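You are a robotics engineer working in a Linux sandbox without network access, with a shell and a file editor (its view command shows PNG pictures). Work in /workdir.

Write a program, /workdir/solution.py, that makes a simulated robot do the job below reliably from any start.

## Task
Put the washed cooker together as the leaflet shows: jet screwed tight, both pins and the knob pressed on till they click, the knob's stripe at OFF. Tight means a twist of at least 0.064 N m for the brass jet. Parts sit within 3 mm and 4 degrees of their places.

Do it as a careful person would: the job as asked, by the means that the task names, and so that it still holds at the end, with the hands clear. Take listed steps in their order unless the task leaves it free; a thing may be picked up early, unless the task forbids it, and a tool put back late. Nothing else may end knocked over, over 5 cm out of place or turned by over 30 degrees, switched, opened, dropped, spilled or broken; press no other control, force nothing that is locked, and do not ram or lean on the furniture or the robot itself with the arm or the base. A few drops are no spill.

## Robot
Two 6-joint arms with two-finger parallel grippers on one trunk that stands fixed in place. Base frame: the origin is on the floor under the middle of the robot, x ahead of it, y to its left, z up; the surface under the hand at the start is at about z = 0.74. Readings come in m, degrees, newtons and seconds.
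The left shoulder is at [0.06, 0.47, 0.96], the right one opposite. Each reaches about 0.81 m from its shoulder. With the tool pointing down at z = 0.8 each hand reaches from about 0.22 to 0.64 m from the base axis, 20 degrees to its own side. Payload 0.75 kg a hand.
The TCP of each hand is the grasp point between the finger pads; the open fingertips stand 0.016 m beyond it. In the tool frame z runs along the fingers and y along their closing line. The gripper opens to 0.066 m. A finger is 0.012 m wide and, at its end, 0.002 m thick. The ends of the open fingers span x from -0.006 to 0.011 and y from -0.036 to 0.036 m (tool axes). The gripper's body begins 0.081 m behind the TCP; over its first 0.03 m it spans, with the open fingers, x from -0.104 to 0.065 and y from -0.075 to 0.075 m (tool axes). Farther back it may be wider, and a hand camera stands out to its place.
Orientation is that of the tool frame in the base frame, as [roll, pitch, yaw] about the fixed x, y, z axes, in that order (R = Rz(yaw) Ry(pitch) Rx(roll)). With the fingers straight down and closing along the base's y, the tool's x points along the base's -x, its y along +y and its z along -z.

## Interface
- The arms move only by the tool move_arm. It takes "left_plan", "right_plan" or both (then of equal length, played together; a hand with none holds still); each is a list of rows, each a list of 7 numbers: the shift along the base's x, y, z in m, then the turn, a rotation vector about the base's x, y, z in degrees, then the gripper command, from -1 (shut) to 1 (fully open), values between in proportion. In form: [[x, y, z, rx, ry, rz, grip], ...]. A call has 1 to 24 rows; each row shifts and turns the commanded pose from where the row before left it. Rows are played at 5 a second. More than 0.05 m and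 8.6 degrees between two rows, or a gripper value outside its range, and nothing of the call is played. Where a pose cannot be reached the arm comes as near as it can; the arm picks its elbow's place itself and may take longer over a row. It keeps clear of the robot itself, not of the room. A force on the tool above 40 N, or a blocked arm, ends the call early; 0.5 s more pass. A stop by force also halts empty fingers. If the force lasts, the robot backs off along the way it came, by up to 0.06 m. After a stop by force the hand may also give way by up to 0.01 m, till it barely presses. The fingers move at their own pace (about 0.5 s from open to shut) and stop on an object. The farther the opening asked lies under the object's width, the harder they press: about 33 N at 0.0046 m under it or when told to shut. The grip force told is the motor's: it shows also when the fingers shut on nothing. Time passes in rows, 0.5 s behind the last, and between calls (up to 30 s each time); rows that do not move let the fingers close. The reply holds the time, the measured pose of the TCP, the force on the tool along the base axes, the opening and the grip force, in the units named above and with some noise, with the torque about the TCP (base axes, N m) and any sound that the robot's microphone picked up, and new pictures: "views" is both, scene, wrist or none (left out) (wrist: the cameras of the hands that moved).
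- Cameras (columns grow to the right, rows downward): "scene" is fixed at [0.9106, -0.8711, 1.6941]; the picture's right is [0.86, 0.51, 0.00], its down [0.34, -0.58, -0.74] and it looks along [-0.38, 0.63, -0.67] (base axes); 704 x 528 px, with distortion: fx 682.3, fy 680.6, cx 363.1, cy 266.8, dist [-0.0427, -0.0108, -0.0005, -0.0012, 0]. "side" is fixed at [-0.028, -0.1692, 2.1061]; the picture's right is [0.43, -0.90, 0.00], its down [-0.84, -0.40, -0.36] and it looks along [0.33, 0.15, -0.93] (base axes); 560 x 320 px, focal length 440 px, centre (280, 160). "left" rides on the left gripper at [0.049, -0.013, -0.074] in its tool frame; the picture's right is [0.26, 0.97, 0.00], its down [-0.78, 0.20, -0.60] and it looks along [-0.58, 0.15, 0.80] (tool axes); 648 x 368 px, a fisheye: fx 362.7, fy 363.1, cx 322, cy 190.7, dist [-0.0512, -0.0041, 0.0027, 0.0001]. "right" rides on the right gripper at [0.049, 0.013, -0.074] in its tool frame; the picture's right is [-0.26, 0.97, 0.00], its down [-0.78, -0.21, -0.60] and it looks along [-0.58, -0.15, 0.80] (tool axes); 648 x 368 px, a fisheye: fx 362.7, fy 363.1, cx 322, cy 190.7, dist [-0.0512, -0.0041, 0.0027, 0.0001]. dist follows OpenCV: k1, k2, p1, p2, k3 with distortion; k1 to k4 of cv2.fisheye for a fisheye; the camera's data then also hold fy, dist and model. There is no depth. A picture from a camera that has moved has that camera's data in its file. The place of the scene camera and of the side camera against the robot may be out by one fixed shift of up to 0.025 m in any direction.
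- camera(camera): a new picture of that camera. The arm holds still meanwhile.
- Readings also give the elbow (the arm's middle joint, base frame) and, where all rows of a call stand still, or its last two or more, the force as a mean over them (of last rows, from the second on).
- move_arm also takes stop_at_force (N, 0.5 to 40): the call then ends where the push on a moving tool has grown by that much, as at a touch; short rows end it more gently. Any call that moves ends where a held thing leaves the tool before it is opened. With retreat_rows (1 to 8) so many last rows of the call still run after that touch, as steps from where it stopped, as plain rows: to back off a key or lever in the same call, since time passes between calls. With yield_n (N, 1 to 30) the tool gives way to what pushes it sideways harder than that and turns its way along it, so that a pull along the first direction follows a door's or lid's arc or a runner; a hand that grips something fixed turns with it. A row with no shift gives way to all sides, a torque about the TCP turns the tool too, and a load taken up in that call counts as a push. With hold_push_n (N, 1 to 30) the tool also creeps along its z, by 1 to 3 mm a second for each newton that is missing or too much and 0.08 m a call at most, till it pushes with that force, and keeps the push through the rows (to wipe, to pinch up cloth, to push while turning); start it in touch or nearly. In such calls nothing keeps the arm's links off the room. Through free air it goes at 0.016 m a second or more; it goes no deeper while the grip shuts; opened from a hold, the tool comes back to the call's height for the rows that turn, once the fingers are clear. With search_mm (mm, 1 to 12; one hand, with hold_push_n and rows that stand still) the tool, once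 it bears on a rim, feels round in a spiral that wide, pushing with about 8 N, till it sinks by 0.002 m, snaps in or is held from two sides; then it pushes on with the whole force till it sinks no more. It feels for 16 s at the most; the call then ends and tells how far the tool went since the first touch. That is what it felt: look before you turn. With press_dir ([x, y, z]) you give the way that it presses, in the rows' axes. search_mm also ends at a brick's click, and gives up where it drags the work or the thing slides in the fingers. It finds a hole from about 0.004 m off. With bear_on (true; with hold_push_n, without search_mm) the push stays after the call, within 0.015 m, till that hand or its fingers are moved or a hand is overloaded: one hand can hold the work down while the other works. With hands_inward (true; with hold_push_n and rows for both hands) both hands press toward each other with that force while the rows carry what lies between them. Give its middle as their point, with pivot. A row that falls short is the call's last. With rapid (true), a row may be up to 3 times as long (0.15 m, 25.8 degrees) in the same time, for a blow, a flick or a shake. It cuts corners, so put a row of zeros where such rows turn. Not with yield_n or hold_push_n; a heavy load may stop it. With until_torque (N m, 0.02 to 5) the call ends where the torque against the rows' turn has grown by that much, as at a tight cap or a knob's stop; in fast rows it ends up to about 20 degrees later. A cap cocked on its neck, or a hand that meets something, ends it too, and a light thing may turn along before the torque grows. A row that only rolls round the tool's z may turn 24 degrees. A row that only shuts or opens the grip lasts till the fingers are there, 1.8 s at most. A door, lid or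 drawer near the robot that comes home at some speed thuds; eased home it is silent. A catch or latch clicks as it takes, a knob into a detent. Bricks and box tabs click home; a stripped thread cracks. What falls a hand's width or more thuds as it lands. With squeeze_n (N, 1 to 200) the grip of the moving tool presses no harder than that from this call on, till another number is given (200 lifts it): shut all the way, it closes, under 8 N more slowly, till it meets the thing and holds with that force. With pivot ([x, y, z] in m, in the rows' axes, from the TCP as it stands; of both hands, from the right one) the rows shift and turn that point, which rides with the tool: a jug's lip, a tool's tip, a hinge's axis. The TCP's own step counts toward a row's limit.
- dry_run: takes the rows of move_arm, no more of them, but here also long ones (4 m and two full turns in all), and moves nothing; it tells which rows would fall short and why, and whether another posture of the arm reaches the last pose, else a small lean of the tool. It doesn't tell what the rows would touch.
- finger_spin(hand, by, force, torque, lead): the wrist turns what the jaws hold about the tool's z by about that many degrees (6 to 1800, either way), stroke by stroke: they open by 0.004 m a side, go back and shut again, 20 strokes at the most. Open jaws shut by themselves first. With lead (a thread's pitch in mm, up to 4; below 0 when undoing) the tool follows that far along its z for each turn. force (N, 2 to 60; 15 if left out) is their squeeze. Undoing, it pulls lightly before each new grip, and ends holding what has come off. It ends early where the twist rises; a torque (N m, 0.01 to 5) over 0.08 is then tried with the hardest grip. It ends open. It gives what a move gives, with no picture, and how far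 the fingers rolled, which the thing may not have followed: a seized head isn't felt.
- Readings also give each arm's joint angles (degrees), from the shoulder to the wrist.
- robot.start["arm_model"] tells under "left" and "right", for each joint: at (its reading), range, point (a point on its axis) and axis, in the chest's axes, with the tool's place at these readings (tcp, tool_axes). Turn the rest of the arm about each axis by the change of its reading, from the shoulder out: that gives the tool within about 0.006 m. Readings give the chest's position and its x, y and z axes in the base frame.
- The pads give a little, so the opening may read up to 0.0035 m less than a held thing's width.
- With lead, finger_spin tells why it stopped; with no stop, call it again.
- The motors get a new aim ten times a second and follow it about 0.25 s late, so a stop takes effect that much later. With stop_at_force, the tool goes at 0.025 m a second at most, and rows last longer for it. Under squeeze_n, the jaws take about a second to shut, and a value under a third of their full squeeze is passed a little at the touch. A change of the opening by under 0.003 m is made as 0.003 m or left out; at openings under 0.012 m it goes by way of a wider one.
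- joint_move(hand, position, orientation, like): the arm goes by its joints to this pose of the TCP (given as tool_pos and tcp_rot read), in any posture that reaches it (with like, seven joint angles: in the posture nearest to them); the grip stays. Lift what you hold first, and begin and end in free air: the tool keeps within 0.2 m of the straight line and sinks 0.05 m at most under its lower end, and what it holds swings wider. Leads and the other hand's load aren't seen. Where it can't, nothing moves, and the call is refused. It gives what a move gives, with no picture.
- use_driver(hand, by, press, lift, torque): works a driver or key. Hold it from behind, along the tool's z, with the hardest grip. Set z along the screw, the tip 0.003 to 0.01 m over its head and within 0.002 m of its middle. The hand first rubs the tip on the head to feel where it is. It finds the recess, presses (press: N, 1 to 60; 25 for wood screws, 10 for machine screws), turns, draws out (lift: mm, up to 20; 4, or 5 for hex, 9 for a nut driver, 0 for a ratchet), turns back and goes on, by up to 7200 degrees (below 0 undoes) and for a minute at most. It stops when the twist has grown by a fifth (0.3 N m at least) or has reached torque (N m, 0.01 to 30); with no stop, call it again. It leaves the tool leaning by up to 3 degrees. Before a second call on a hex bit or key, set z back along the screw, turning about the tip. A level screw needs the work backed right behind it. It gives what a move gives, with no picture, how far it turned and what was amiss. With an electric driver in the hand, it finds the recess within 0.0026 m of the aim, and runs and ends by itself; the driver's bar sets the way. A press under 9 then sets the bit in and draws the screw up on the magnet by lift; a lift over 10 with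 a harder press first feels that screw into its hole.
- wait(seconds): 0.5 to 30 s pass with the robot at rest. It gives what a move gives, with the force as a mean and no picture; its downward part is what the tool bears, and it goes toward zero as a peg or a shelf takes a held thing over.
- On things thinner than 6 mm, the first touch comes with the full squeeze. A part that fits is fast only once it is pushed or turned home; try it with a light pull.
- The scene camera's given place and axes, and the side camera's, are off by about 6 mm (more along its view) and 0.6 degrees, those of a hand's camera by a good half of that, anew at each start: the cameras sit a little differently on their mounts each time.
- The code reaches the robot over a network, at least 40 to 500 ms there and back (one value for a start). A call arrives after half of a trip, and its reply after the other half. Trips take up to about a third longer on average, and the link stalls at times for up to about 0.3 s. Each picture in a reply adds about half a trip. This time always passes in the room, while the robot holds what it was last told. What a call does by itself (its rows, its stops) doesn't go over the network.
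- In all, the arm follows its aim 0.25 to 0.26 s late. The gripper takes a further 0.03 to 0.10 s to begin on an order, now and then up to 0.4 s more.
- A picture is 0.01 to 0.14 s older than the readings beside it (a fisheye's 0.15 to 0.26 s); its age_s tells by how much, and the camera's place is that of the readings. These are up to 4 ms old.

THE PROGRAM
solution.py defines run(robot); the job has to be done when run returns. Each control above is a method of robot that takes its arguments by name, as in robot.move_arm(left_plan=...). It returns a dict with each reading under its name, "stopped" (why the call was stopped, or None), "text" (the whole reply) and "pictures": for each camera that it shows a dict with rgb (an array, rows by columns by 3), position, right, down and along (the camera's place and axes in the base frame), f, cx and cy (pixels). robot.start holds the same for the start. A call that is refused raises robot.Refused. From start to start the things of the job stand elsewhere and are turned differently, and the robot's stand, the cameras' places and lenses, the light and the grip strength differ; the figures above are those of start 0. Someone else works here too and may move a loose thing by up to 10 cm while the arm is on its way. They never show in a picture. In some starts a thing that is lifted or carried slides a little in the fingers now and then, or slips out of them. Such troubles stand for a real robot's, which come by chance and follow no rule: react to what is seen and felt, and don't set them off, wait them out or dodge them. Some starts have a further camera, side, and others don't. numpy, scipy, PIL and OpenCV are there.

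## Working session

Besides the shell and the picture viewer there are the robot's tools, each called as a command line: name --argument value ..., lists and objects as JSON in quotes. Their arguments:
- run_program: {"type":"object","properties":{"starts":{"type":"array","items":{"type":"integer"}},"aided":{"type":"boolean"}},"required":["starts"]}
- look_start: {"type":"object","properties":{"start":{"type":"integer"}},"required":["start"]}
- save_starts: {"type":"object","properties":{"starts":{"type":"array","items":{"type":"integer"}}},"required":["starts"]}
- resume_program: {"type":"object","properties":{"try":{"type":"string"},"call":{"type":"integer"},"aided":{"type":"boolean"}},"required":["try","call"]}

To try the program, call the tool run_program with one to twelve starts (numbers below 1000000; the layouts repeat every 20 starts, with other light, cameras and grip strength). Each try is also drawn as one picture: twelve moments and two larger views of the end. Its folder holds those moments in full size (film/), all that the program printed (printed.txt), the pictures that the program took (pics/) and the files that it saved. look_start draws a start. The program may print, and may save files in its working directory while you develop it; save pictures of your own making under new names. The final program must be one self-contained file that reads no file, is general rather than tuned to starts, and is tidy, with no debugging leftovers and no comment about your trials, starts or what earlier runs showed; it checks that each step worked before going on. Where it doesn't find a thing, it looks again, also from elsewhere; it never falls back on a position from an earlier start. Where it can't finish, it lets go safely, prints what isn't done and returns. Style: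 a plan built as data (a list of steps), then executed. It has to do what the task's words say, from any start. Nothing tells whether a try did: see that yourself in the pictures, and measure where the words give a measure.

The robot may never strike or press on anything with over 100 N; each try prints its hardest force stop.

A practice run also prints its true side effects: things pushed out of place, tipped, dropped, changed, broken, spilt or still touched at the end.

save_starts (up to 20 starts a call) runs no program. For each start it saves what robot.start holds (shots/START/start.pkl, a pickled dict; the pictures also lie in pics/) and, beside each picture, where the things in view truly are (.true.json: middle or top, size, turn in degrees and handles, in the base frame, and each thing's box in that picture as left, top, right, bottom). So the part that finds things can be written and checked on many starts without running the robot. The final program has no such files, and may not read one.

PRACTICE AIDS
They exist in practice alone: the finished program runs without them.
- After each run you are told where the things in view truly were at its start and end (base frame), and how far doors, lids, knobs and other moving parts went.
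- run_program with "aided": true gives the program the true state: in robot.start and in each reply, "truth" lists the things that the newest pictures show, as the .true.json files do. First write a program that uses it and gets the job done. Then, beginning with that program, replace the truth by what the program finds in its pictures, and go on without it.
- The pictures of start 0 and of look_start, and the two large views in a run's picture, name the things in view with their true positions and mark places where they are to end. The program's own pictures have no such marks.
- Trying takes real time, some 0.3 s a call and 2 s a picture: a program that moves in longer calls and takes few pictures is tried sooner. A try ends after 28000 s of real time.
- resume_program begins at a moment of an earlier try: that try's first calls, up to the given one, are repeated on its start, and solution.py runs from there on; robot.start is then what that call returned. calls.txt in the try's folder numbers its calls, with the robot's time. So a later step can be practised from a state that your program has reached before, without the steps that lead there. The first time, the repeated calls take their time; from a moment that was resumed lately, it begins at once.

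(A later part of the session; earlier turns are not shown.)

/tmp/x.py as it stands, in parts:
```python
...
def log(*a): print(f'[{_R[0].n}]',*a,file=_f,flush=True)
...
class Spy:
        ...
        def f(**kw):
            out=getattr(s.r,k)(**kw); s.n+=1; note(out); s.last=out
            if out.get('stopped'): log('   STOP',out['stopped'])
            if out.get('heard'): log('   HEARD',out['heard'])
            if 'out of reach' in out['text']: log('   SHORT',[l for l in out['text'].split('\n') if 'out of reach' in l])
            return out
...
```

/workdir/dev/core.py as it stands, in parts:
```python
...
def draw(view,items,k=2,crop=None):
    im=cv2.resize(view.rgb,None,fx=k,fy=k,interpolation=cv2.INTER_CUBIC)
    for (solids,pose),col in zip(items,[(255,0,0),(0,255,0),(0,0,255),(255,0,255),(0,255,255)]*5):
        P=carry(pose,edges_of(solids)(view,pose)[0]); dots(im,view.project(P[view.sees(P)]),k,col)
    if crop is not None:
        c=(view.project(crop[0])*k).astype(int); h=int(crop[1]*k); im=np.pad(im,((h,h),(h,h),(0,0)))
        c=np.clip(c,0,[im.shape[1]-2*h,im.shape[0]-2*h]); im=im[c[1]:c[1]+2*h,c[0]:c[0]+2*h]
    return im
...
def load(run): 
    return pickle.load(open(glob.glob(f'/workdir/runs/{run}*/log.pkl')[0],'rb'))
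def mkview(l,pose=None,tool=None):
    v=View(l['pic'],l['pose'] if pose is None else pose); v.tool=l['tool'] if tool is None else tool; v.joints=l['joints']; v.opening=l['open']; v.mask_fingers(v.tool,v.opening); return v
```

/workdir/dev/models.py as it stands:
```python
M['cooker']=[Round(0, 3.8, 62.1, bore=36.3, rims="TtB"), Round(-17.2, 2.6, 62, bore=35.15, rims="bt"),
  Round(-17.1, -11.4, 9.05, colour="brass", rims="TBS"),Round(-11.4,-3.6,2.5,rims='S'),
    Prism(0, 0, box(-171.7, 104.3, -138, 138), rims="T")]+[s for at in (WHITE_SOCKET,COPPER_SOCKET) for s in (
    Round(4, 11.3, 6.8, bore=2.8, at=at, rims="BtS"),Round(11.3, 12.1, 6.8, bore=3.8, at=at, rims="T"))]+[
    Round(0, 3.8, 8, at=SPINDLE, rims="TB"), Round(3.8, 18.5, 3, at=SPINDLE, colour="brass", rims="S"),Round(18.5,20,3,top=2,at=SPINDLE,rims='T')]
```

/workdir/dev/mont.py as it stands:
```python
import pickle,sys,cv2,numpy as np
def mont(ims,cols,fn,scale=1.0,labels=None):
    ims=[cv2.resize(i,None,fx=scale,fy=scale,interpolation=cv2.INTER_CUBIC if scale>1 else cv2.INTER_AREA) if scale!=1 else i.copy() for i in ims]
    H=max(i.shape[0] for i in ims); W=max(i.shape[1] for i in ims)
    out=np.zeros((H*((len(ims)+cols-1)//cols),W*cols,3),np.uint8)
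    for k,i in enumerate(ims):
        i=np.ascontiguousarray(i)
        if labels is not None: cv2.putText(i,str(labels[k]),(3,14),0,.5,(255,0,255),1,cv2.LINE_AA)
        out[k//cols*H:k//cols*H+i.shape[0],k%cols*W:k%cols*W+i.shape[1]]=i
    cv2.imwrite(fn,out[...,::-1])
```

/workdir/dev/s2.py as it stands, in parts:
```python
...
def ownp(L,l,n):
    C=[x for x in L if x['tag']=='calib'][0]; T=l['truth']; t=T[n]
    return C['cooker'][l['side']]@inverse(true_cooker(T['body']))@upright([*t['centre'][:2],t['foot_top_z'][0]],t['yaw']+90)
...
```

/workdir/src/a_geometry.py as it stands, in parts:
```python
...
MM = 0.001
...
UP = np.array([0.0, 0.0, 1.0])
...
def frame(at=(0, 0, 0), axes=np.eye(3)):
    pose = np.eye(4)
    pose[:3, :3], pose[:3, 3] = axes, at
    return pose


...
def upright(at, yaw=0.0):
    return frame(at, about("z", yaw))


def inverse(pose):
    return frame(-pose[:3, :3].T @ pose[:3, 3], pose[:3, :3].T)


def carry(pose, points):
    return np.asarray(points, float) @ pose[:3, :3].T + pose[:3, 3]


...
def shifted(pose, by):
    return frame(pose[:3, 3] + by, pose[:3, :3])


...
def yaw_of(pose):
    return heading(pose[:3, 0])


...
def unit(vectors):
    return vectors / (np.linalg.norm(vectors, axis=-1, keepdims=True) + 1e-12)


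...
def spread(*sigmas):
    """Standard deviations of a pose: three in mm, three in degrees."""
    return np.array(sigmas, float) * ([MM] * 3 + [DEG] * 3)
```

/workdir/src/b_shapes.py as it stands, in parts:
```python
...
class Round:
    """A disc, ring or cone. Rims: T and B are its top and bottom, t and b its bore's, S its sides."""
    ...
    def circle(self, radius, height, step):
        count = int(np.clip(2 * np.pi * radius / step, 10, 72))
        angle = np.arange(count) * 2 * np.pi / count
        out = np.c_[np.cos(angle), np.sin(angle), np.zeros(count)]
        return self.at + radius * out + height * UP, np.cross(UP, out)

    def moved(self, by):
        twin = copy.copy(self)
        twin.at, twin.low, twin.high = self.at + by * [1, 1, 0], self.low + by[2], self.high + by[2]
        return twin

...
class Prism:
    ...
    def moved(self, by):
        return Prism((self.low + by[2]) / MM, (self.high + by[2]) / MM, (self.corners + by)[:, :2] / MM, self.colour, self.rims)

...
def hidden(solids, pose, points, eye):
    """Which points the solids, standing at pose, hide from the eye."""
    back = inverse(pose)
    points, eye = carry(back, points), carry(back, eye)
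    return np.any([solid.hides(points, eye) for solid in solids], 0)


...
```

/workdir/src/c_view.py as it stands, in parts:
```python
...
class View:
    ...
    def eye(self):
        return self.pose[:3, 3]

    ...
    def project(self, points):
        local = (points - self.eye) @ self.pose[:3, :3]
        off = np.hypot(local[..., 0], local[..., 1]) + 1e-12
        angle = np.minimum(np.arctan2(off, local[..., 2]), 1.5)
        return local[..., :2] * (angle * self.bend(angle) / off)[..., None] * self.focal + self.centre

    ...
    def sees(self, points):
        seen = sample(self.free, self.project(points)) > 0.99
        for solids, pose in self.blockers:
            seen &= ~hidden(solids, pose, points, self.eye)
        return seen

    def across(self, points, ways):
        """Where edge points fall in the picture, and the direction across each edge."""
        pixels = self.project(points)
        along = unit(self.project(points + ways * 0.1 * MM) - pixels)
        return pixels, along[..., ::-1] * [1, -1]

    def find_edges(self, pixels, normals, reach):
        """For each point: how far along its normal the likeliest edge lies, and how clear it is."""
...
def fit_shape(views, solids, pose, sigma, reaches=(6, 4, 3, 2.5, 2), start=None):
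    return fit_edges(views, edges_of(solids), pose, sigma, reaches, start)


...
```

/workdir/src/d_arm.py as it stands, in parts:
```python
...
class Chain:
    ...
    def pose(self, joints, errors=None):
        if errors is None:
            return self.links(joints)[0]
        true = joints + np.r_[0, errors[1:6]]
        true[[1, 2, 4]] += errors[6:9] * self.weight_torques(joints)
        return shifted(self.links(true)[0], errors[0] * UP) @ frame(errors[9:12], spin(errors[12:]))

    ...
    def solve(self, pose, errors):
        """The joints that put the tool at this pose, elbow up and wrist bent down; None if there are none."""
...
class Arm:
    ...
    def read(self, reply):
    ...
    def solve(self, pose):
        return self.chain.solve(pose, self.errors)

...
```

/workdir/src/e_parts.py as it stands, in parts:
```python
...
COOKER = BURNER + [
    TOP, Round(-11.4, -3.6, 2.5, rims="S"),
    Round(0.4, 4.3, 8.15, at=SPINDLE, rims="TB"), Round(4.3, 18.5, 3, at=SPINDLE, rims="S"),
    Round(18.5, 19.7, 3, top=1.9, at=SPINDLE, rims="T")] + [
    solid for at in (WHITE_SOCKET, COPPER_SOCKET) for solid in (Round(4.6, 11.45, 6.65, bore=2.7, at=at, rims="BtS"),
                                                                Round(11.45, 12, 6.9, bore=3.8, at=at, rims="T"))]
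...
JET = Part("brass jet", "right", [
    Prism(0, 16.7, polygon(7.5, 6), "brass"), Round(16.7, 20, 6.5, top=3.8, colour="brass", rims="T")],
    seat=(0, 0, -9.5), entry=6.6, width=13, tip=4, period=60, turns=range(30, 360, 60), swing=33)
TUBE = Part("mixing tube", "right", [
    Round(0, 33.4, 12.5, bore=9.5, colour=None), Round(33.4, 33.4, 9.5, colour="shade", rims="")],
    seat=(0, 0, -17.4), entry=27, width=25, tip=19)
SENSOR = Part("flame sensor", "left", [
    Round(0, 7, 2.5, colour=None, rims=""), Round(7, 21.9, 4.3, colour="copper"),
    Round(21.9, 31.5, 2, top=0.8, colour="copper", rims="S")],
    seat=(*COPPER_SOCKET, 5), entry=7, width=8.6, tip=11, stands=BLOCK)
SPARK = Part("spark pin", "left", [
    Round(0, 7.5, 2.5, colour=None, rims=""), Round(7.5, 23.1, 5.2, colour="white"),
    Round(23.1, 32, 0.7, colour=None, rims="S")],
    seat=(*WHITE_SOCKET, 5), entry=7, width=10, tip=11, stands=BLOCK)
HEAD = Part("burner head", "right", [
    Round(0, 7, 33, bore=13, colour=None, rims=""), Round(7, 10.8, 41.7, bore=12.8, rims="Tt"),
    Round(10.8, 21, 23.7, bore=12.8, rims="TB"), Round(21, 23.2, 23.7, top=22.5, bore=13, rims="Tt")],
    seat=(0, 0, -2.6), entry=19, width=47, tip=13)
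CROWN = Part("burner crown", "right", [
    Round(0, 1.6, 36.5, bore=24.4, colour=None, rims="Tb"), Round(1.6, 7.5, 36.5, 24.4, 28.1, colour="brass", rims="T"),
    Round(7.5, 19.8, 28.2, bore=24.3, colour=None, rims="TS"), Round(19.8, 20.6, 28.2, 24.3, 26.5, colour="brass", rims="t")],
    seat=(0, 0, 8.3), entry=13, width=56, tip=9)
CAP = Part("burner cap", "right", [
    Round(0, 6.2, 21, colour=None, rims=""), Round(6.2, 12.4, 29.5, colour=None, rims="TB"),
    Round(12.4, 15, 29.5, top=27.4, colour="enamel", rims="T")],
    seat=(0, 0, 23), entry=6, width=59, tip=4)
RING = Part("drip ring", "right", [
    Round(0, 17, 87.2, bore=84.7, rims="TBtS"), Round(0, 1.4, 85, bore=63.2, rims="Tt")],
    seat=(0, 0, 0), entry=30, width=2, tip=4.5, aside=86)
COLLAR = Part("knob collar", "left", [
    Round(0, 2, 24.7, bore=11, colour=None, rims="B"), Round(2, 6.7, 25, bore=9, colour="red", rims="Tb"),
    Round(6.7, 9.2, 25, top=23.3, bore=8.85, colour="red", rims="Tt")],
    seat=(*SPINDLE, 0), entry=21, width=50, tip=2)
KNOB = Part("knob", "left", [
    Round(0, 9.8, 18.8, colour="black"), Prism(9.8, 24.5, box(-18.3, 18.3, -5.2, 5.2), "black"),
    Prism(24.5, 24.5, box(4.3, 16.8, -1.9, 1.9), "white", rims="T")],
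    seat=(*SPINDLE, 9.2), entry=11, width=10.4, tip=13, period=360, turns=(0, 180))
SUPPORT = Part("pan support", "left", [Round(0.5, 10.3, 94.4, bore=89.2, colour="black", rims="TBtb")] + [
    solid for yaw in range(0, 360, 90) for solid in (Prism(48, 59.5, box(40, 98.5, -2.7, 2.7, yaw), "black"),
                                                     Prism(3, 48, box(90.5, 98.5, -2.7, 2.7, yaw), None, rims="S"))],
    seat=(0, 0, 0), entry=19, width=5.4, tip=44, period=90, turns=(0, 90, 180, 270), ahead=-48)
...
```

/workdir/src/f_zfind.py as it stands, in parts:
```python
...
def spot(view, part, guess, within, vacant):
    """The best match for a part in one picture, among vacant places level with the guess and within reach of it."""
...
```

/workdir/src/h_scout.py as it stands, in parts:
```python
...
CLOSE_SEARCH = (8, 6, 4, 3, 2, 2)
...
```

```bash
cd /workdir && sed -n '/STEP head/,$p' runs/031_start0/log.txt | cut -c1-165 | grep -v "settle\|see_cooker True"; ls -la --time-style=full-iso runs/031_start0/{solution.py,log.txt,film.png} | cut -c30-
```

```text
[438] STEP head 986s
[442]   find_cooker right [ 0.6  0.3  0.   0.   0.  -0.1]
[445]   found right [ 418.6 -178.4  745. ] T-err [-0.6 -1.8  1. ] Ttilt 0 looks 1
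[445]   pick lean 33 azimuth 72 radial 39 facing 46 radial 48
[453]   sink [ 0.9 -1.   0.5  0.2 -0.5 -0.4] F [2.5, 0.3, 2.3] 212/0.73 458/0.75
[460]   held [ 0.6 -0.2 -0.4 -0.  -0.2  0.1] 144/0.61 1 open 47.0 T-err [-0.5 -1.2  1.3] Ttilt 0
[463]   held [ 0.5  0.2 -0.6 -0.1  0.3  0.3] 155/0.66 1 open 47.0 T-err [-1.7 -1.3  1.1] Ttilt 1
[472]   sink [ 0.2 -0.1  0.7  0.5 -0.3 -0.5] F [-0.3, 0.0, 2.5] T-seat [0.3 1.3 0.1] yaw -28 Ttilt 0
[472]   before let go [ 0.4 -0.2  0.7] push 0.0 T-seat [0.3 1.3 0.1] yaw -28 Ttilt 0
[475]   let go T-seat [0.3 1.3 0.1] yaw -28 Ttilt 0
[481]   inspect [ 0.3  0.8 -0.2] [-0.1 -0.   0. ] 356/0.66 cooker 250/0.61 194/0. | T-seat [0.3 1.3 0.1] yaw -28 Ttilt 0
[481] STEP crown 1066s
[484]   found right [ 419.  -280.6  749.4] T-err [-0.3 -1.9  5.4] Ttilt 0 looks 1
[484]   pick lean 33 azimuth 0 radial 28 facing 46 radial 48
[493]   sink [-0.6  1.5  0.7  0.4 -0.2  0.3] F [0.3, 0.7, 3.3] 186/0.78 351/0.67
[500]   held [ 0.8 -0.1 -0.6  0.5 -0.8 -1.3] 137/0.61 1 open 57.3 T-err [-0.9 -0.4  4.3] Ttilt 0
[503]   held [ 0.5  0.  -0.6 -0.   0.4  0. ] 149/0.67 1 open 57.3 T-err [-0.7 -1.4  3.1] Ttilt 2
[512]   sink [ 2.8  1.  15.3  0.7 -0.7 -0.3] F [8.8, 10.4, 0.2] T-seat [ 4.2  3.5 11.2] yaw 48 Ttilt 3
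[519]   sink [ 0.9  2.  15.1  0.7 -0.3  0. ] F [6.7, 8.2, -0.6] T-seat [ 2.2  3.4 12.2] yaw 49 Ttilt 2
[526]   sink [ 1.7  1.6 13.3  1.3 -1.   0. ] F [4.6, 6.0, 0.4] T-seat [ 4.1  4.5 11.2] yaw 49 Ttilt 1
[537]   sink [ 1.5 -0.6  3.1  0.  -0.2 -0.5] F [1.0, -0.8, 10.3] T-seat [1.3 1.4 0.2] yaw 48 Ttilt 3
[543]   sink [ 2.2  1.  12.1  1.3 -0.8 -0.4] F [11.0, 13.0, 1.4] T-seat [4.2 2.5 8.2] yaw 49 Ttilt 3
[545]   RECOVER <run_path>.Setback: the burner crown does not go down
[550]   held [ 1.   0.  -1.1 -0.   3.9  0. ] 149/0.68 1 open 57.3 T-err [-2.2 -2.1  4.7] Ttilt 4
[557]   sink [ 2.   1.1 14.1  0.7 -0.4 -0.2] F [-0.1, 0.4, 3.2] T-seat [ 3.2  3.5 12.2] yaw 48 Ttilt 1
[565]   sink [ 0.9  0.4  3.1  0.7 -0.6 -0.3] F [2.7, 1.7, 5.4] T-seat [1.3 1.4 0.2] yaw 49 Ttilt 2
[572]   sink [ 1.9  0.4  8.   1.1 -0.9 -0.2] F [0.3, 2.4, 6.7] T-seat [3.2 3.5 0.2] yaw 50 Ttilt 11
[580]   sink [ 2.8  0.1  7.8  0.9 -0.9 -0.5] F [2.2, -0.6, 6.2] T-seat [2.2 2.4 0.2] yaw 50 Ttilt 10
[587]   sink [ 0.9  2.1  7.3  1.1 -0.7 -0.4] F [3.7, 2.9, 5.7] T-seat [ 2.2  3.4 -0.8] yaw 50 Ttilt 10
[589]   RECOVER <run_path>.Setback: the burner crown does not go down
[594]   held [ 1.9  0.3  0.8  0.   9.  -0.5] 61/0.28 49/0.23 42/0.22 28 open 57.3 T-err [-1.1 -1.9  6.2] Ttilt 11
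[600]   sink [-0.7  0.9 -0.3  0.7 -0.3 -0.1] F [-5.1, -5.7, 1.9] T-seat [-0.7  0.3  0.2] yaw 49 Ttilt 1
[600]   before let go [ 0.6  1.2 -0.3] push 0.0 T-seat [-0.7  0.3  0.2] yaw 49 Ttilt 1
[603]   let go T-seat [-0.7  0.3  0.2] yaw 49 Ttilt 0
[609]   inspect [-0.6 -0.4  1.2] [-0.  -1.2 -0. ] 291/0.61 cooker 331/0.63 294/0. | T-seat [-0.7  0.3  0.2] yaw 49 Ttilt 0
[609] STEP cap 1401s
[612]   found right [ 474.4 -365.2  746. ] T-err [13.  -1.7  2. ] Ttilt 0 looks 1
[612]   pick lean 33 azimuth 60 radial 14 facing 45 radial 48
[621]   sink [-1.2  0.5 -0.7 -0.1 -0.   0.1] F [-1.6, -0.2, 3.2] 101/0.68 229/0.71
[626]    STOP stopped in row 11 (right hand): the held thing left the tool; the commanded pose is now the measured one
[626]    HEARD thud
[626]   RECOVER <run_path>.Setback: stopped in row 11 (right hand): the held thing left the tool; the commanded pose is now the measured one
[632]   found right [ 483.7 -371.2  746.4] T-err [13.4 -1.7  2.4] Ttilt 0 looks 1
[632]   pick lean 36 azimuth -12 radial 13 facing 45 radial 48
[641]   sink [ 2.4  0.2  7.1 -0.6 -1.2 -0.5] F [-5.5, -1.7, 17.1] 86/0.61 219/0.69
[641]   RECOVER <run_path>.Setback: the fingers met something beside the burner cap
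[647]   found right [ 483.8 -370.7  746.6] T-err [13.4 -1.3  2.6] Ttilt 0 looks 1
[647]   pick lean 33 azimuth 72 radial 13 facing 45 radial 48
[657]   sink [-0.5 -0.4  0.2 -0.1 -0.2  0.2] F [-5.9, 0.2, 2.3] 101/0.67 227/0.70
[664]   held [ 0.6  0.  -0.6 -0.2  0.1  0.6] 81/0.73 1 open 57.5 T-err [12.6 -1.1  3.1] Ttilt 1
[667]   held [ 0.3 -0.2 -0.2 -0.   0.5  0. ] 73/0.65 1 open 57.5 T-err [1.1 0.8 1.4] Ttilt 2
[676]   sink [ 1.7  0.9  6.3  0.4 -0.3 -0.3] F [-0.7, -1.0, 3.9] T-seat [1.3 1.4 6.5] yaw -32 Ttilt 1
[684]   sink [ 1.6  0.9  2.2  0.5 -0.5 -0.5] F [3.7, 4.7, 5.7] T-seat [0.3 0.3 2.5] yaw -32 Ttilt 1
[684]   before let go [ 0.8 -0.6  2.2] push 0.0 T-seat [0.3 0.3 2.5] yaw -32 Ttilt 1
[687]   let go T-seat [0.3 0.3 0.5] yaw -32 Ttilt 0
[693]   inspect [ 0.2 -0.4  0.5] [-0.9  0.5 -0. ] 230/0.74 cooker 250/0.60 230/0. | T-seat [0.3 0.3 0.5] yaw -32 Ttilt 0
[693] STEP ring 1592s
[696]   found right [ 590.3 -226.   744.5] T-err [ 2.1 -0.9  0.5] Ttilt 0 looks 1
[696]   pick lean 21 azimuth 60 radial 25 facing 94 radial 48
[705]   sink [ 0.8 -0.4  0.6  0.2 -0.5  0.1] F [1.5, 1.6, 2.6] 60/0.55 231/0.64
[712]   held [ 2.2 -0.3  0.3 -0.2  0.7  1.1] 41/0.56 1 open 1.3 T-err [3.  1.5 4.3] Ttilt 2
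[715]   held [-0.4  0.3  0.2 -0.1  0.2 -0.2] 45/0.61 1 open 1.3 T-err [1.  4.2 3.4] Ttilt 2
[728]   sink [ 1.4  0.5  2.7  0.7 -0.8 -0.1] F [2.1, 1.6, 3.7] T-seat [ 1.5 -2.6 -1.5] yaw 33 Ttilt 4
[728]   before let go [ 1.7 -0.9  4. ] push 0.0 T-seat [ 1.5 -2.6 -1.5] yaw 33 Ttilt 4
[731]   let go T-seat [-0.7  1.3  0.5] yaw 32 Ttilt 0
[737]   inspect [ 0.3  1.6 -0.2] [-0.4 -0.2  0. ] 287/0.60 cooker 408/0.68 451/0. | T-seat [-0.7  1.3  0.5] yaw 32 Ttilt 0
[737] STEP collar 1675s
[741]   find_cooker left [ 0.1 -0.8  0.   0.   0.  -0. ]
[744]   found left [403.  401.9 743.8] T-err [-0.7  0.8 -0.2] Ttilt 0 looks 1
[744]   pick lean 12 azimuth -60 radial -11 facing -65 radial -60
[753]   sink [-0.2  0.1 -0.   0.1 -0.3  0.1] F [0.5, -0.2, 3.7] 190/0.79 316/0.68
[760]   held [-0.3  0.1 -0.3  0.3  0.1 -0.3] 159/0.75 1 open 48.9 T-err [-1.4 -0.1  0.6] Ttilt 0
[763]   held [ 0.   0.   0.2  0.  -0.1 -0. ] 154/0.73 1 open 48.4 T-err [-0.2 -0.9 -0.2] Ttilt 0
[773]   sink [ 0.3 -1.6  2.3 -0.3  0.2 -0.3] F [-2.0, 2.3, 7.8] T-seat [ 0.8 -0.3 -0.5] yaw -13 Ttilt 7
[773]   before let go [ 1.6 -0.6  2.3] push 0.0 T-seat [ 0.8 -0.3 -0.5] yaw -13 Ttilt 7
[776]   let go T-seat [-0.3  0.7  0.5] yaw -13 Ttilt 0
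[782]   inspect [-0.7  0.5  0.4] [0.6 0.7 0. ] 360/0.83 cooker 287/0.59 248/0. | T-seat [-0.3  0.7  0.5] yaw -13 Ttilt 0
[782] STEP knob 1751s
[785]   found left [379.2 333.9 744.1] T-err [-2.1 -0.5  0.1] yaw -1 Ttilt 0 looks 1
[785]   relay ((np.float64(18.009825073925345), 0, 0, 0), array([-135.,    0.,    0.]), 60, 'right') limit inf 17s
[785]   pick lean 0 azimuth -34 radial -23 facing 55 radial -59
[795]   sink [-1.7  0.  -0.1 -0.1  0.3  0. ] F [-4.9, 2.6, 4.4] 183/0.66 328/0.67
[802]   held [-1.5  0.2  0.5 -0.  -2.9  0.2] 122/0.66 1 open 10.8 T-err [-2.2 -0.4 -1.1] yaw 0 Ttilt 0
[805]   held [ 0.3 -0.  -0.3 -0.5  0.  -1. ] 111/0.60 1 open 10.8 T-err [-2.5 -0.5  0.4] yaw 1 Ttilt 3
[811]   sink [ 1.  -1.1  0.4 -0.1 -0.2  0.2] F [3.8, -4.3, 8.0] T-seat [-3.9 88.6 -8.7] yaw 60 Ttilt 3
[811]   before let go [-68.7  54.   -8.8] push 0.0 T-seat [-3.9 88.6 -8.7] yaw 60 Ttilt 3
[814]   let go T-seat [-3.8 87.6 -8.7] yaw 60 Ttilt 0
[818]   find_cooker right [0.3 0.2 0.  0.  0.  0.3]
[821]   found right [384.6  50.3 810. ] T-err [-0.1  0.2 -0. ] yaw 1 Ttilt 0 looks 1
[821]   pick lean 12 azimuth 59 radial 58 facing -1 radial 53
[830]   sink [-1.8  0.6  0.2  0.3  0.1 -0.1] F [-2.0, -0.4, 2.3] 189/0.65 348/0.68
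[837]   held [-0.  -0.2  0.4  0.4 -0.4 -0.4] 134/0.67 1 open 10.8 T-err [-0.4 -0.2 -0.2] yaw 0 Ttilt 1
[840]   held [0.6 0.1 0.2 0.1 5.  1.7] 131/0.67 1 open 10.8 T-err [-0.9 -0.3  0.6] yaw -1 Ttilt 1
[844]   dab at [ 0.  0. 11.] -> [3.3 0.1 0.7] T-seat [1.6 3.8 9.3] yaw -1 Ttilt 5
[855]   RECOVER <run_path>.Setback: the knob does not click
[860]   held [-0.6 -0.2 -0.3  0.5 -0.9 -0.6] 138/0.71 1 open 10.8 T-err [ 0.8 -1.5  2.6] yaw -1 Ttilt 5
[863]   dab at [ 0.  0. 11.] -> [ 2.4 -0.9  0.5] T-seat [1.6 2.8 9.3] yaw 0 Ttilt 5
[874]   RECOVER <run_path>.Setback: the knob does not click
[879]   held [ 0.   0.1 -0.1  0.1  0.3  0.4] 133/0.69 1 open 10.8 T-err [ 0.1 -0.6  2.5] yaw -1 Ttilt 5
[882]   dab at [ 0.  0. 11.] -> [ 0.7 -0.  -1.6] T-seat [-0.3  1.7  7.3] yaw 0 Ttilt 5
[890]    HEARD snap
[890]   before let go [-1.  -0.8  1.3] push -24.0 T-seat [-0.3  0.7  0.3] yaw -5 Ttilt 2
[893]   let go T-seat [-0.3  0.7  0.3] yaw -5 Ttilt 0
[899]   inspect [-0.4 -0.7  1.8] [-2.5 -0.1 -4.2] 323/0.66 cooker 635/0.67 453/0. | T-seat [-0.3  0.7  0.3] yaw -5 Ttilt 0
[899] STEP supp 1972s
[903]   find_cooker left [ 0.1 -0.2  0.   0.   0.   0.1]
[906]   found left [572.7 309.9 743.3] T-err [-1.1  0.5 -0.7] yaw -0 Ttilt 0 looks 1
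[906]   pick lean 15 azimuth -1 radial -17 facing -5 radial -45
[915]   sink [ 1.9 -0.1  1.1 -0.1 -0.5  0.1] F [0.0, 0.2, 2.2] 353/0.72 699/0.67
[922]   held [-1.3  0.  -1.5 -0.1 -0.6  0.2] 177/0.75 1 open 5.6 T-err [-0.9  0.3  2.6] yaw 0 Ttilt 1
[925]   held [ 0.  -0.1 -0.2  0.   0.1 -0. ] 165/0.70 1 open 5.6 T-err [-0.3 -0.9  3. ] yaw -0 Ttilt 1
[936]   sink [ 1.  -0.4  0.9 -0.1 -0.4  0.1] F [4.4, -4.6, 4.3] T-seat [ 1.4 -0.6  0.5] yaw 0 Ttilt 0
[936]   before let go [1.3 0.7 1.3] push 0.0 T-seat [ 1.4 -0.6  0.5] yaw 0 Ttilt 0
[939]   let go T-seat [ 1.4 -0.6  0.5] yaw 0 Ttilt 0
[945]   inspect [ 1.5 -0.7 -0.6] [-0.3 -0.   0.1] 667/0.72 cooker 644/0.66 492/0. | T-seat [ 1.4 -0.6  0.5] yaw 0 Ttilt 0
[947] END 2042s
442 1970-01-01 00:00:00.000000000 +0000 runs/031_start0/film.png
657 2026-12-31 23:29:40.928339150 +0000 runs/031_start0/log.txt
889 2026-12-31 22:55:38.909183541 +0000 runs/031_start0/solution.py
```

```bash
cd /workdir
cat dev/rimfit.py; cd dev; cat > v1.py <<'E'
from core import *
NAME={'jet':JET,'tube':TUBE,'sensor':SENSOR,'spark':SPARK,'head':HEAD,'crown':CROWN,'cap':CAP,'ring':RING,'collar':COLLAR,'knob':KNOB,'supp':SUPPORT}
def LL(r): return pickle.load(open(f'/workdir/runs/{r}/log.pkl','rb'))
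def seatview(l,part):
    """an inspection view, its pose corrected by the cooker"""
    v=mkview(l); model=COOKER+[s.moved(NAME[n].seat) for n in l['fitted'] if NAME[n] is not part for s in NAME[n].solids]; C=l['cooker']; P=C@frame(part.seat)
    v.blockers=[(part.solids,P)]; f=fit_shape([v],model,C,spread(3,3,.7,.2,.2,.7),CLOSE_SEARCH); v.pose=C@inverse(f.pose)@v.pose; v.blockers=[(model,C)]
    return v,P
def crop(v,items,c,size,px=330):
    v.rgb=(255*(v.rgb/np.percentile(v.rgb,99.5)).clip(0,1)**.75).astype(np.uint8); h=size*363/np.linalg.norm(v.eye-c)
    return draw(v,items,px/2/h,(c,h))[::-1,::-1]
if __name__=='__main__':
    L=LL(sys.argv[1]); ims=[]; lab=[]
    for n in sys.argv[2:]:
        part=NAME[n]; size=max(part.radius*1.25,part.height*.7)
        ls=[l for l in L if l['step']==n]
        for l in [l for l in ls if l['tag']=='inspect']:
            v,P=seatview(l,part); ims.append(crop(v,[(part.solids,P)],P[:3,3]+UP*part.height/2,size)); lab.append(n+' seat')
        l=[l for l in ls if l['tag']=='pick'][0]; v=mkview(l); P=l['places'][n].copy(); ims.append(crop(v,[(part.solids,P)],P[:3,3]+UP*part.height/2,size)); lab.append(n+' hover')
        l=[l for l in ls if l['tag']=='bring'][0]; v=mkview(l); P=l['tool']@l['held']; ims.append(crop(v,[(part.solids,P)],P[:3,3]+UP*part.height/2,size)); lab.append(n+' held')
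    mont(ims,4,'../tmp/a.png',1,labels=lab)
E
python3 v1.py 031_start0 crown cap sensor spark
```

```text
from shapefit import *
from s2 import ownp,NAME
import functools
@functools.cache
def LL(r): return load(r)
def groups(n):
    """lists of views with a start pose"""
    out=[]; L=LL('012'); T=truth(0)
    global ARMS
    if 'ARMS' not in globals(): ARMS=recal(L,0)
    vs=[view_of(l,ARMS) for l in L if l['tag']==n]; a=ARMS[NAME[n].side]
    P=a.cooker@inverse(true_cooker(T['body']))@tpose(T[n]); out.append((vs,upright([*P[:2,3],T[n]['foot_top_z'][0]],yaw_of(P))))
    for r in ('028_start17','028_start5','028_start13','028_start18'):
        L=LL(r)
        for l in L:
            if l['tag']==n and l['truth'][n]['tilt']<5: P=ownp(L,l,n); out.append(([mkview(l)],upright([*P[:2,3],l['truth'][n]['foot_top_z'][0]],yaw_of(P))))
    for r in ('021','022','024','025','026','027'):
        ls=[l for l in LL(r) if l['tag']==n and 'at' in l]
        if ls and ls[0]['at'][2,3]<.76: out.append(([mkview(l) for l in ls[:2]],upright(ls[1]['at'][:3,3],yaw_of(ls[1]['at']))))
    return out
def rimfit(n,solids,show=True):
    items=[]; ims=[]
    for vs,P in groups(n):
        P=locate(vs,solids,P).pose; P=fit_shape(vs,solids,upright(P[:3,3],yaw_of(P)),spread(2,2,1,.1,.1,2),(3,2,2)).pose
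        for v in vs:
            f=fit_shape([v],solids,P,spread(.6,.6,.4,.1,.1,.5),(3,2,2)); items.append((v,f.pose,f.share))
    print(n,'views',len(items),'share',np.round([i[2] for i in items],2))
    for si,s in enumerate(solids):
        if not isinstance(s,Round): continue
        for key,(r,z) in dict(T=(s.top,s.high),B=(s.radius,s.low),t=(s.bore,s.high),b=(s.bore,s.low)).items():
            if key not in s.rims or not r: continue
            A=[];b=[];w=[]
            for v,P,sh in items:
                if sh<.35: continue
                p,ways=s.circle(r,z,1*MM); ok=~hidden(solids,np.eye(4),p,carry(inverse(P),v.eye)); out=unit((p-s.at)*[1,1,0])@P[:3,:3].T
                p=carry(P,p); ok&=v.sees(p)
                if not ok.any(): continue
                px,nm=v.across(p[ok],ways[ok]@P[:3,:3].T); o,wt=v.find_edges(px,nm,2.5)
                A.append(np.stack([((v.project(p[ok]+d*.1*MM)-px)*nm).sum(1)*10 for d in (out[ok],UP)],1)); b.append(o); w.append(wt)
            if not A: continue
            A=np.vstack(A);b=np.concatenate(b);w=np.concatenate(w); x=np.zeros(2)
            for sc in (2,1,.7,.5,.5):
                m=b-A@x; t=w/(1+(m/sc)**2); x=np.linalg.solve(A.T@(A*t[:,None])+np.eye(2),A.T@(t*b))
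            m=b-A@x; print(f'  {si}{key} r {r*1e3:.1f}->{r*1e3+x[0]:.2f} z {z*1e3:.1f}->{z*1e3+x[1]:.2f} n {len(b)} w {w.mean():.2f} match {(w*np.exp(-m**2/2)).mean():.2f} mad {np.median(abs(m[w>.3])):.2f}')
    for v,P,sh in items[:12]:
        v=View(v.picture,v.pose); v.rgb=(255*(v.rgb/v.rgb.max())**.7).astype(np.uint8); h=max(truth(0)[n]['size'])*.62*363/np.linalg.norm(v.eye-P[:3,3])+4
        ims.append(draw(v,[(solids,P)],150/h,(carry(P,[0,0,NAME[n].height/2]),h))[::-1,::-1])
    return ims[:6]
if __name__=='__main__':
    M={}; exec(open('models.py').read()); ims=[]
    for n in sys.argv[1:]: ims+=rimfit(n,M.get(n,NAME[n].solids))
    mont(ims,6,'../tmp/a.png',1)Traceback (most recent call last):
  File "/workdir/dev/v1.py", line 20, in <module>
    l=[l for l in ls if l['tag']=='bring'][0]; v=mkview(l); P=l['tool']@l['held']; ims.append(crop(v,[(part.solids,P)],P[:3,3]+UP*part.height/2,size)); lab.append(n+' held')
      ~~~~~~~~~~~~~~~~~~~~~~~~~~~~~~~~~~~~^^^
IndexError: list index out of range
```

View /workdir/tmp/a.png

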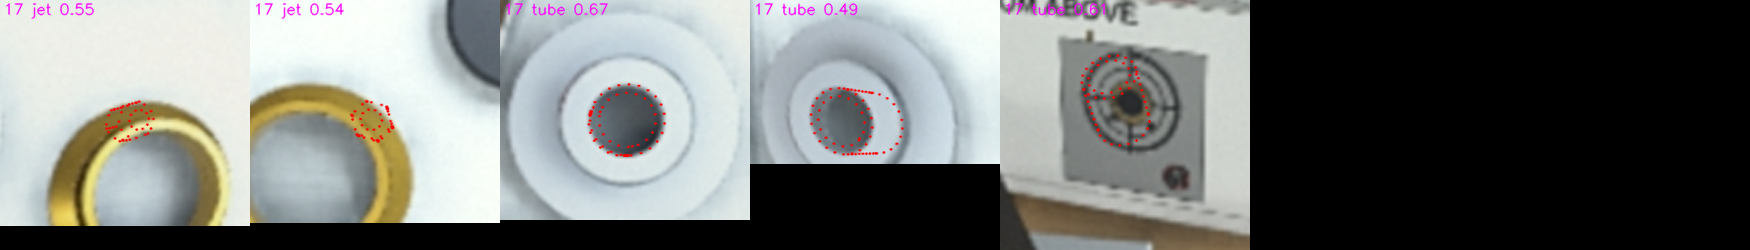

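```bash
cd /workdir/dev && sed -i "s/l=\[l for l in ls if l\['tag'\]=='bring'\]\[0\]/l=[l for l in ls if l['part']==n][1]/" v1.py && python3 v1.py 031_start0 crown cap sensor spark
```

```text
(no output)
```

View /workdir/tmp/a.png

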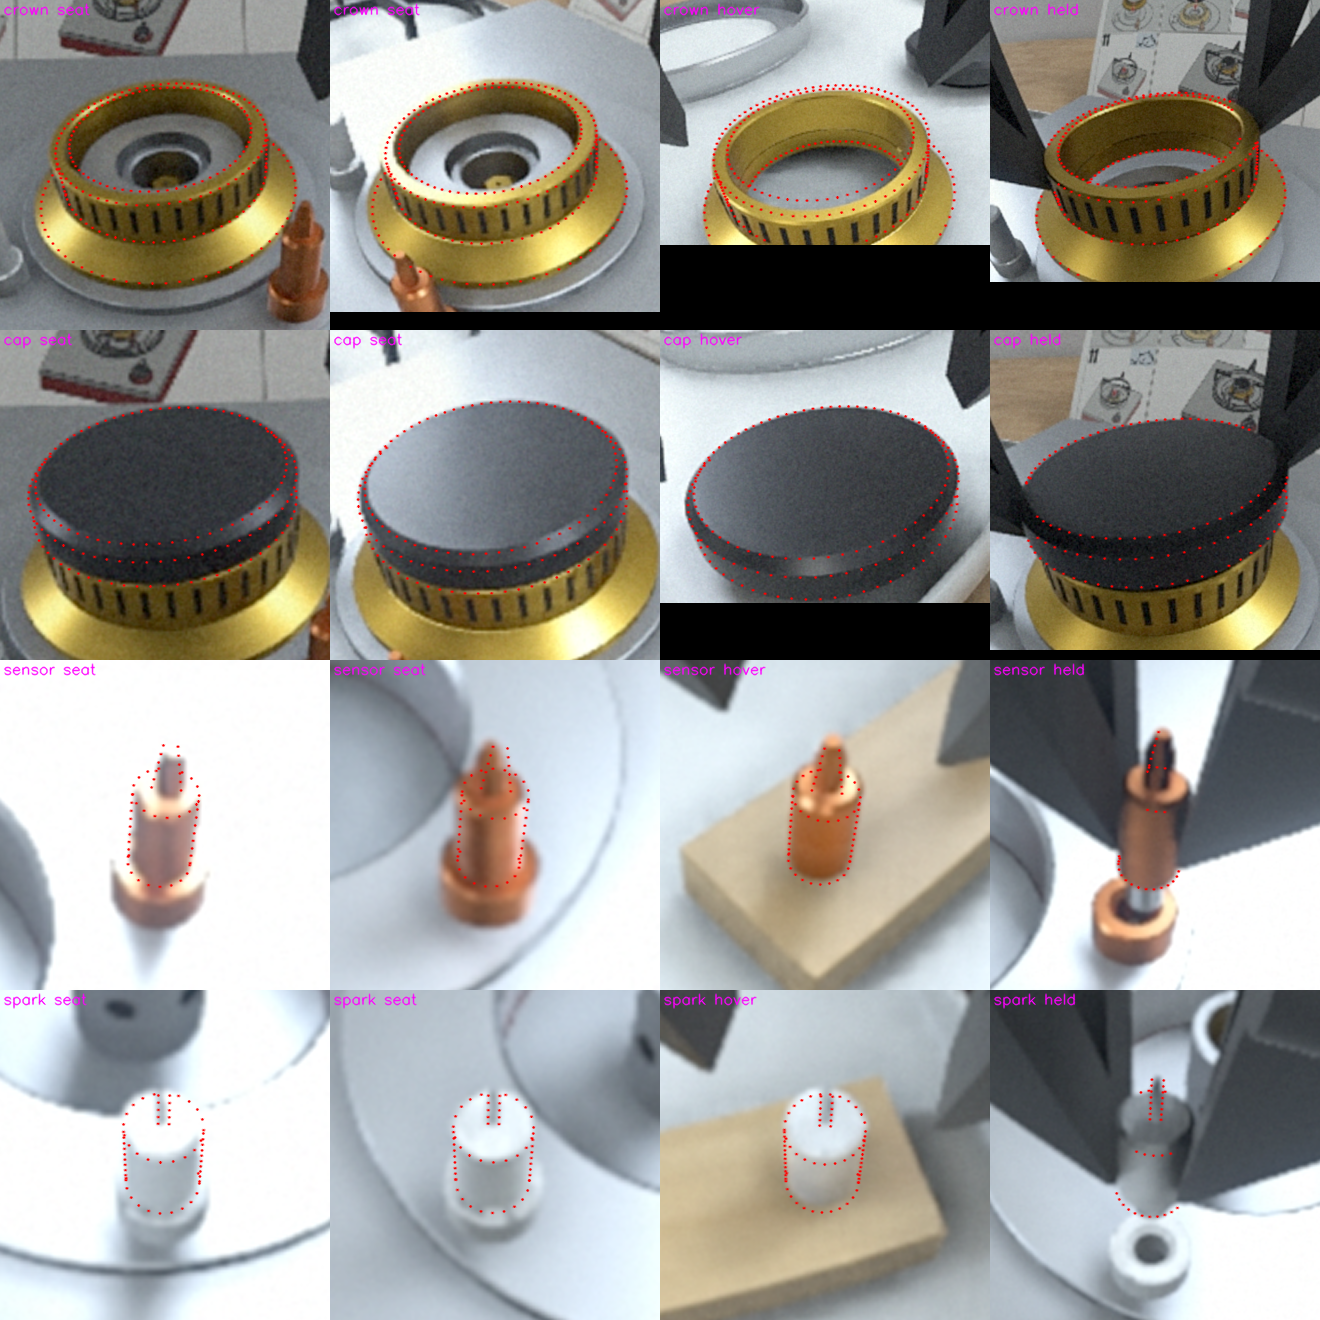

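```bash
cd /workdir/dev && cat > rim2.py <<'E'
from v1 import *
import functools
LL=functools.cache(LL)
from s2 import ownp
def items_of(n,runs):
    part=NAME[n]; out=[]
    for r in ('028_start17','028_start5','028_start13','028_start18'):
        L=LL(r)
        for l in L:
            if l['tag']==n and l['truth'][n]['tilt']<5 and l['truth'][n]['foot_top_z'][0]>.742:
                v=mkview(l); P=ownp(L,l,n); P=spot(v,part,upright([*P[:2,3],part.stands]),.015,lambda p,f:np.ones(len(f),bool)).pose
                P=shifted(P,(P[:3,3]-v.eye)*(part.stands-P[2,3])/(P[2,3]-v.eye[2])); out.append(([v],upright(P[:3,3],yaw_of(P)),'tray'))
    for r in runs:
        ls=[l for l in LL(r) if l['step']==n]
        vs=[seatview(l,part) for l in ls if l['tag']=='inspect'][-2:]
        if vs and ls[-1]['truth'][n]['tilt']<2: out.append(([v for v,P in vs],vs[0][1]@upright([0,0,0],ls[-1]['truth'][n]['yaw']-ls[-1]['truth']['body']['yaw'] if part.period else 0),'seat'))
        for a,b in zip(ls,ls[1:]):
            if a['tag']=='find' and b['tag']=='pick' and b['part'] is None and b['places'][n][2,3]<.77:
                P=b['places'][n]; v=mkview(a); P=shifted(P,(P[:3,3]-v.eye)*(part.stands-P[2,3])/(P[2,3]-v.eye[2])); out.append(([v,mkview(b)],upright(P[:3,3],yaw_of(P)),'pick')); break
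    return out
def rims(solids,items):
    for si,s in enumerate(solids):
        if not isinstance(s,Round): continue
        for key,(r,z) in dict(T=(s.top,s.high),B=(s.radius,s.low),t=(s.bore,s.high),b=(s.bore,s.low)).items():
            if key not in s.rims or not r: continue
            A=[];b=[];w=[]
            for vs,P,_ in items:
              for v in vs:
                p,ways=s.circle(r,z,1*MM); ok=~hidden(solids,np.eye(4),p,carry(inverse(P),v.eye)); out=unit((p-s.at)*[1,1,0])@P[:3,:3].T
                p=carry(P,p); ok&=v.sees(p)
                if not ok.any(): continue
                px,nm=v.across(p[ok],ways[ok]@P[:3,:3].T); o,wt=v.find_edges(px,nm,3)
                A.append(np.stack([((v.project(p[ok]+d*.1*MM)-px)*nm).sum(1)*10 for d in (out[ok],UP)],1)); b.append(o); w.append(wt)
            if not A: continue
            A=np.vstack(A);b=np.concatenate(b);w=np.concatenate(w); x=np.zeros(2)
            for sc in (3,2,1,.7,.7,.7):
                m=b-A@x; t=w/(1+(m/sc)**2); x=np.linalg.solve(A.T@(A*t[:,None])+np.eye(2),A.T@(t*b))
            m=b-A@x; print(f'  {si}{key} r {r*1e3:.1f}->{r*1e3+x[0]:.2f} z {z*1e3:.1f}->{z*1e3+x[1]:.2f} n {len(b)} match {(w*np.exp(-m**2/2)).mean():.2f}')
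if __name__=='__main__':
    M={}; exec(open('models.py').read()); runs=sys.argv[1].split(',')
    for n in sys.argv[2:]:
        S=M.get(n,NAME[n].solids); y=3 if NAME[n].period else 0
        items=[(vs,fit_shape(vs,S,P,spread(2,2,.02,.02,.02,y)).pose,t) for vs,P,t in items_of(n,runs)]
        fs=[fit_shape(vs,S,P,spread(3,3,3,.1,.1,y)) for vs,P,t in items]
        print(n,'free dz',[f"{t[0]}{(f.pose[2,3]-P[2,3])*1e3:.1f}/{f.share:.2f}" for f,(vs,P,t) in zip(fs,items)]); rims(S,items)
E
echo "" > models.py; python3 rim2.py 031_start0 crown cap head tube collar sensor spark jet knob ring supp
```

```text
crown free dz ['t4.5/0.89', 't4.0/0.84', 't4.8/0.89', 't4.4/0.88', 's0.5/0.59', 'p3.4/0.64']
  0T r 36.5->36.93 z 1.6->2.87 n 395 match 0.74
  0b r 24.4->25.17 z 0.0->1.08 n 242 match 0.64
  1T r 28.1->28.26 z 7.5->7.78 n 230 match 0.77
  2T r 28.2->28.62 z 19.8->20.25 n 576 match 0.45
  3t r 24.3->24.64 z 20.6->21.14 n 576 match 0.63
cap free dz ['t0.4/0.83', 't-0.4/0.76', 't1.3/0.84', 't0.7/0.85', 's0.4/0.70', 'p2.1/0.68']
  1T r 29.5->29.52 z 12.4->12.62 n 506 match 0.77
  1B r 29.5->29.28 z 6.2->5.91 n 248 match 0.61
  2T r 27.4->27.48 z 15.0->15.40 n 576 match 0.63
head free dz ['t0.1/0.78', 't-0.0/0.77', 't0.5/0.81', 't0.2/0.77', 's-0.2/0.66', 'p1.4/0.75']
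  1T r 41.7->41.78 z 10.8->10.93 n 528 match 0.55
  1t r 12.8->12.54 z 10.8->10.43 n 218 match 0.76
  2T r 23.7->23.70 z 21.0->21.02 n 498 match 0.69
  2B r 23.7->23.92 z 10.8->11.07 n 262 match 0.68
  3T r 22.5->22.56 z 23.2->23.35 n 576 match 0.72
  3t r 13.0->12.97 z 23.2->23.58 n 576 match 0.84
tube free dz ['t-0.1/0.70', 't-0.4/0.61', 's0.2/0.79', 'p2.8/0.57']
  0T r 12.5->12.38 z 33.4->33.43 n 432 match 0.66
  0B r 12.5->12.64 z 0.0->0.38 n 216 match 0.52
  0t r 9.5->9.46 z 33.4->33.43 n 354 match 0.71
  0b r 9.5->9.52 z 0.0->0.13 n 44 match 0.82
collar free dz ['t-1.0/0.81', 't0.1/0.83', 't-1.0/0.80', 't0.4/0.80', 's0.1/0.82', 'p0.3/0.68']
  0B r 24.7->24.63 z 0.0->-0.38 n 235 match 0.86
  1T r 25.0->24.93 z 6.7->6.69 n 568 match 0.79
  1b r 9.0->9.09 z 2.0->1.87 n 193 match 0.75
  2T r 23.3->23.23 z 9.2->9.52 n 576 match 0.68
  2t r 8.8->8.80 z 9.2->9.04 n 430 match 0.87
sensor free dz ['t-0.8/0.77', 't-0.7/0.76', 't-1.7/0.79', 't0.4/0.78', 'p0.9/0.79']
  1T r 4.3->4.33 z 21.9->21.86 n 157 match 0.71
  1B r 4.3->4.27 z 7.0->7.13 n 97 match 0.93
spark free dz ['t-0.2/0.65', 't-0.5/0.94', 't-0.4/0.83', 't1.0/0.89', 's0.2/0.66', 'p1.4/0.79']
  1T r 5.2->5.26 z 23.1->23.08 n 254 match 0.84
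  1B r 5.2->5.23 z 7.5->7.96 n 152 match 0.58
jet free dz ['t-0.8/0.80', 't-0.9/0.84', 't0.4/0.82', 't-0.3/0.86', 's0.3/0.70', 'p2.3/0.81']
  1T r 3.8->3.78 z 20.0->20.16 n 184 match 0.80
knob free dz ['t-1.0/0.68', 't0.5/0.79', 't-1.5/0.76', 't0.2/0.75', 's0.1/0.69', 'p0.1/0.67']
  0T r 18.8->18.87 z 9.8->9.69 n 487 match 0.85
  0B r 18.8->18.59 z 0.0->-1.03 n 268 match 0.73
ring free dz ['t-0.8/0.76', 't-1.5/0.78', 't-0.5/0.74', 't-0.2/0.77', 's-0.4/0.60', 'p0.7/0.64']
  0T r 87.2->87.03 z 17.0->16.00 n 408 match 0.56
  0B r 87.2->87.33 z 0.0->-0.35 n 43 match 0.57
  0t r 84.7->84.42 z 17.0->17.24 n 427 match 0.76
  1T r 85.0->84.84 z 1.4->1.82 n 393 match 0.67
  1t r 63.2->63.29 z 1.4->1.23 n 503 match 0.69
supp free dz ['t-0.7/0.70', 't-0.6/0.75', 't-1.5/0.68', 't-0.5/0.77', 's-0.7/0.72', 'p0.1/0.67']
  0T r 94.4->93.92 z 10.3->10.87 n 356 match 0.85
  0B r 94.4->93.84 z 0.5->0.52 n 5 match 0.88
  0t r 89.2->88.58 z 10.3->10.57 n 331 match 0.57
  0b r 89.2->88.93 z 0.5->2.05 n 311 match 0.86
```

```bash
cd /workdir/dev && cat > models.py <<'E'
M['crown']=[Round(0.3, 2.9, 37.1, bore=25.2, colour=None, rims="TBb"), Round(2.9, 7.8, 37.1, 25, 28.6, colour="brass", rims="T"),
    Round(7.8, 19.6, 29, bore=24.9, colour=None, rims="TS"), Round(19.6, 21.1, 29, 24.8, 27.6, colour="brass", rims="Tt")]
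E
python3 rim2.py 031_start0 crown
cat > v2.py <<'E'
from rim2 import *
M={}; exec(open('models.py').read()); ims=[]
n=sys.argv[2]; part=NAME[n]; S=M.get(n,part.solids)
for vs,P,t in items_of(n,sys.argv[1].split(','))[2:]:
    P=fit_shape(vs,S,P,spread(2,2,.02,.02,.02,0)).pose
    for v in vs: ims.append(crop(v,[(S,P)],P[:3,3]+UP*part.height/2,part.radius*1.15,480))
mont(ims,3,'../tmp/a.png',1)
E
python3 v2.py 031_start0 crown
```

```text
crown free dz ['t0.9/0.73', 't0.5/0.69', 't1.3/0.73', 't1.0/0.71', 's-0.3/0.62', 'p2.2/0.64']
  0T r 37.1->37.21 z 2.9->2.96 n 403 match 0.84
  0B r 37.1->37.21 z 0.3->0.58 n 234 match 0.90
  0b r 25.2->25.04 z 0.3->0.53 n 238 match 0.75
  1T r 28.6->28.86 z 7.8->8.34 n 144 match 0.88
  2T r 29.0->29.06 z 19.6->20.48 n 532 match 0.74
  3T r 27.6->28.89 z 21.1->20.87 n 576 match 0.65
  3t r 24.8->24.94 z 21.1->21.10 n 576 match 0.76
```

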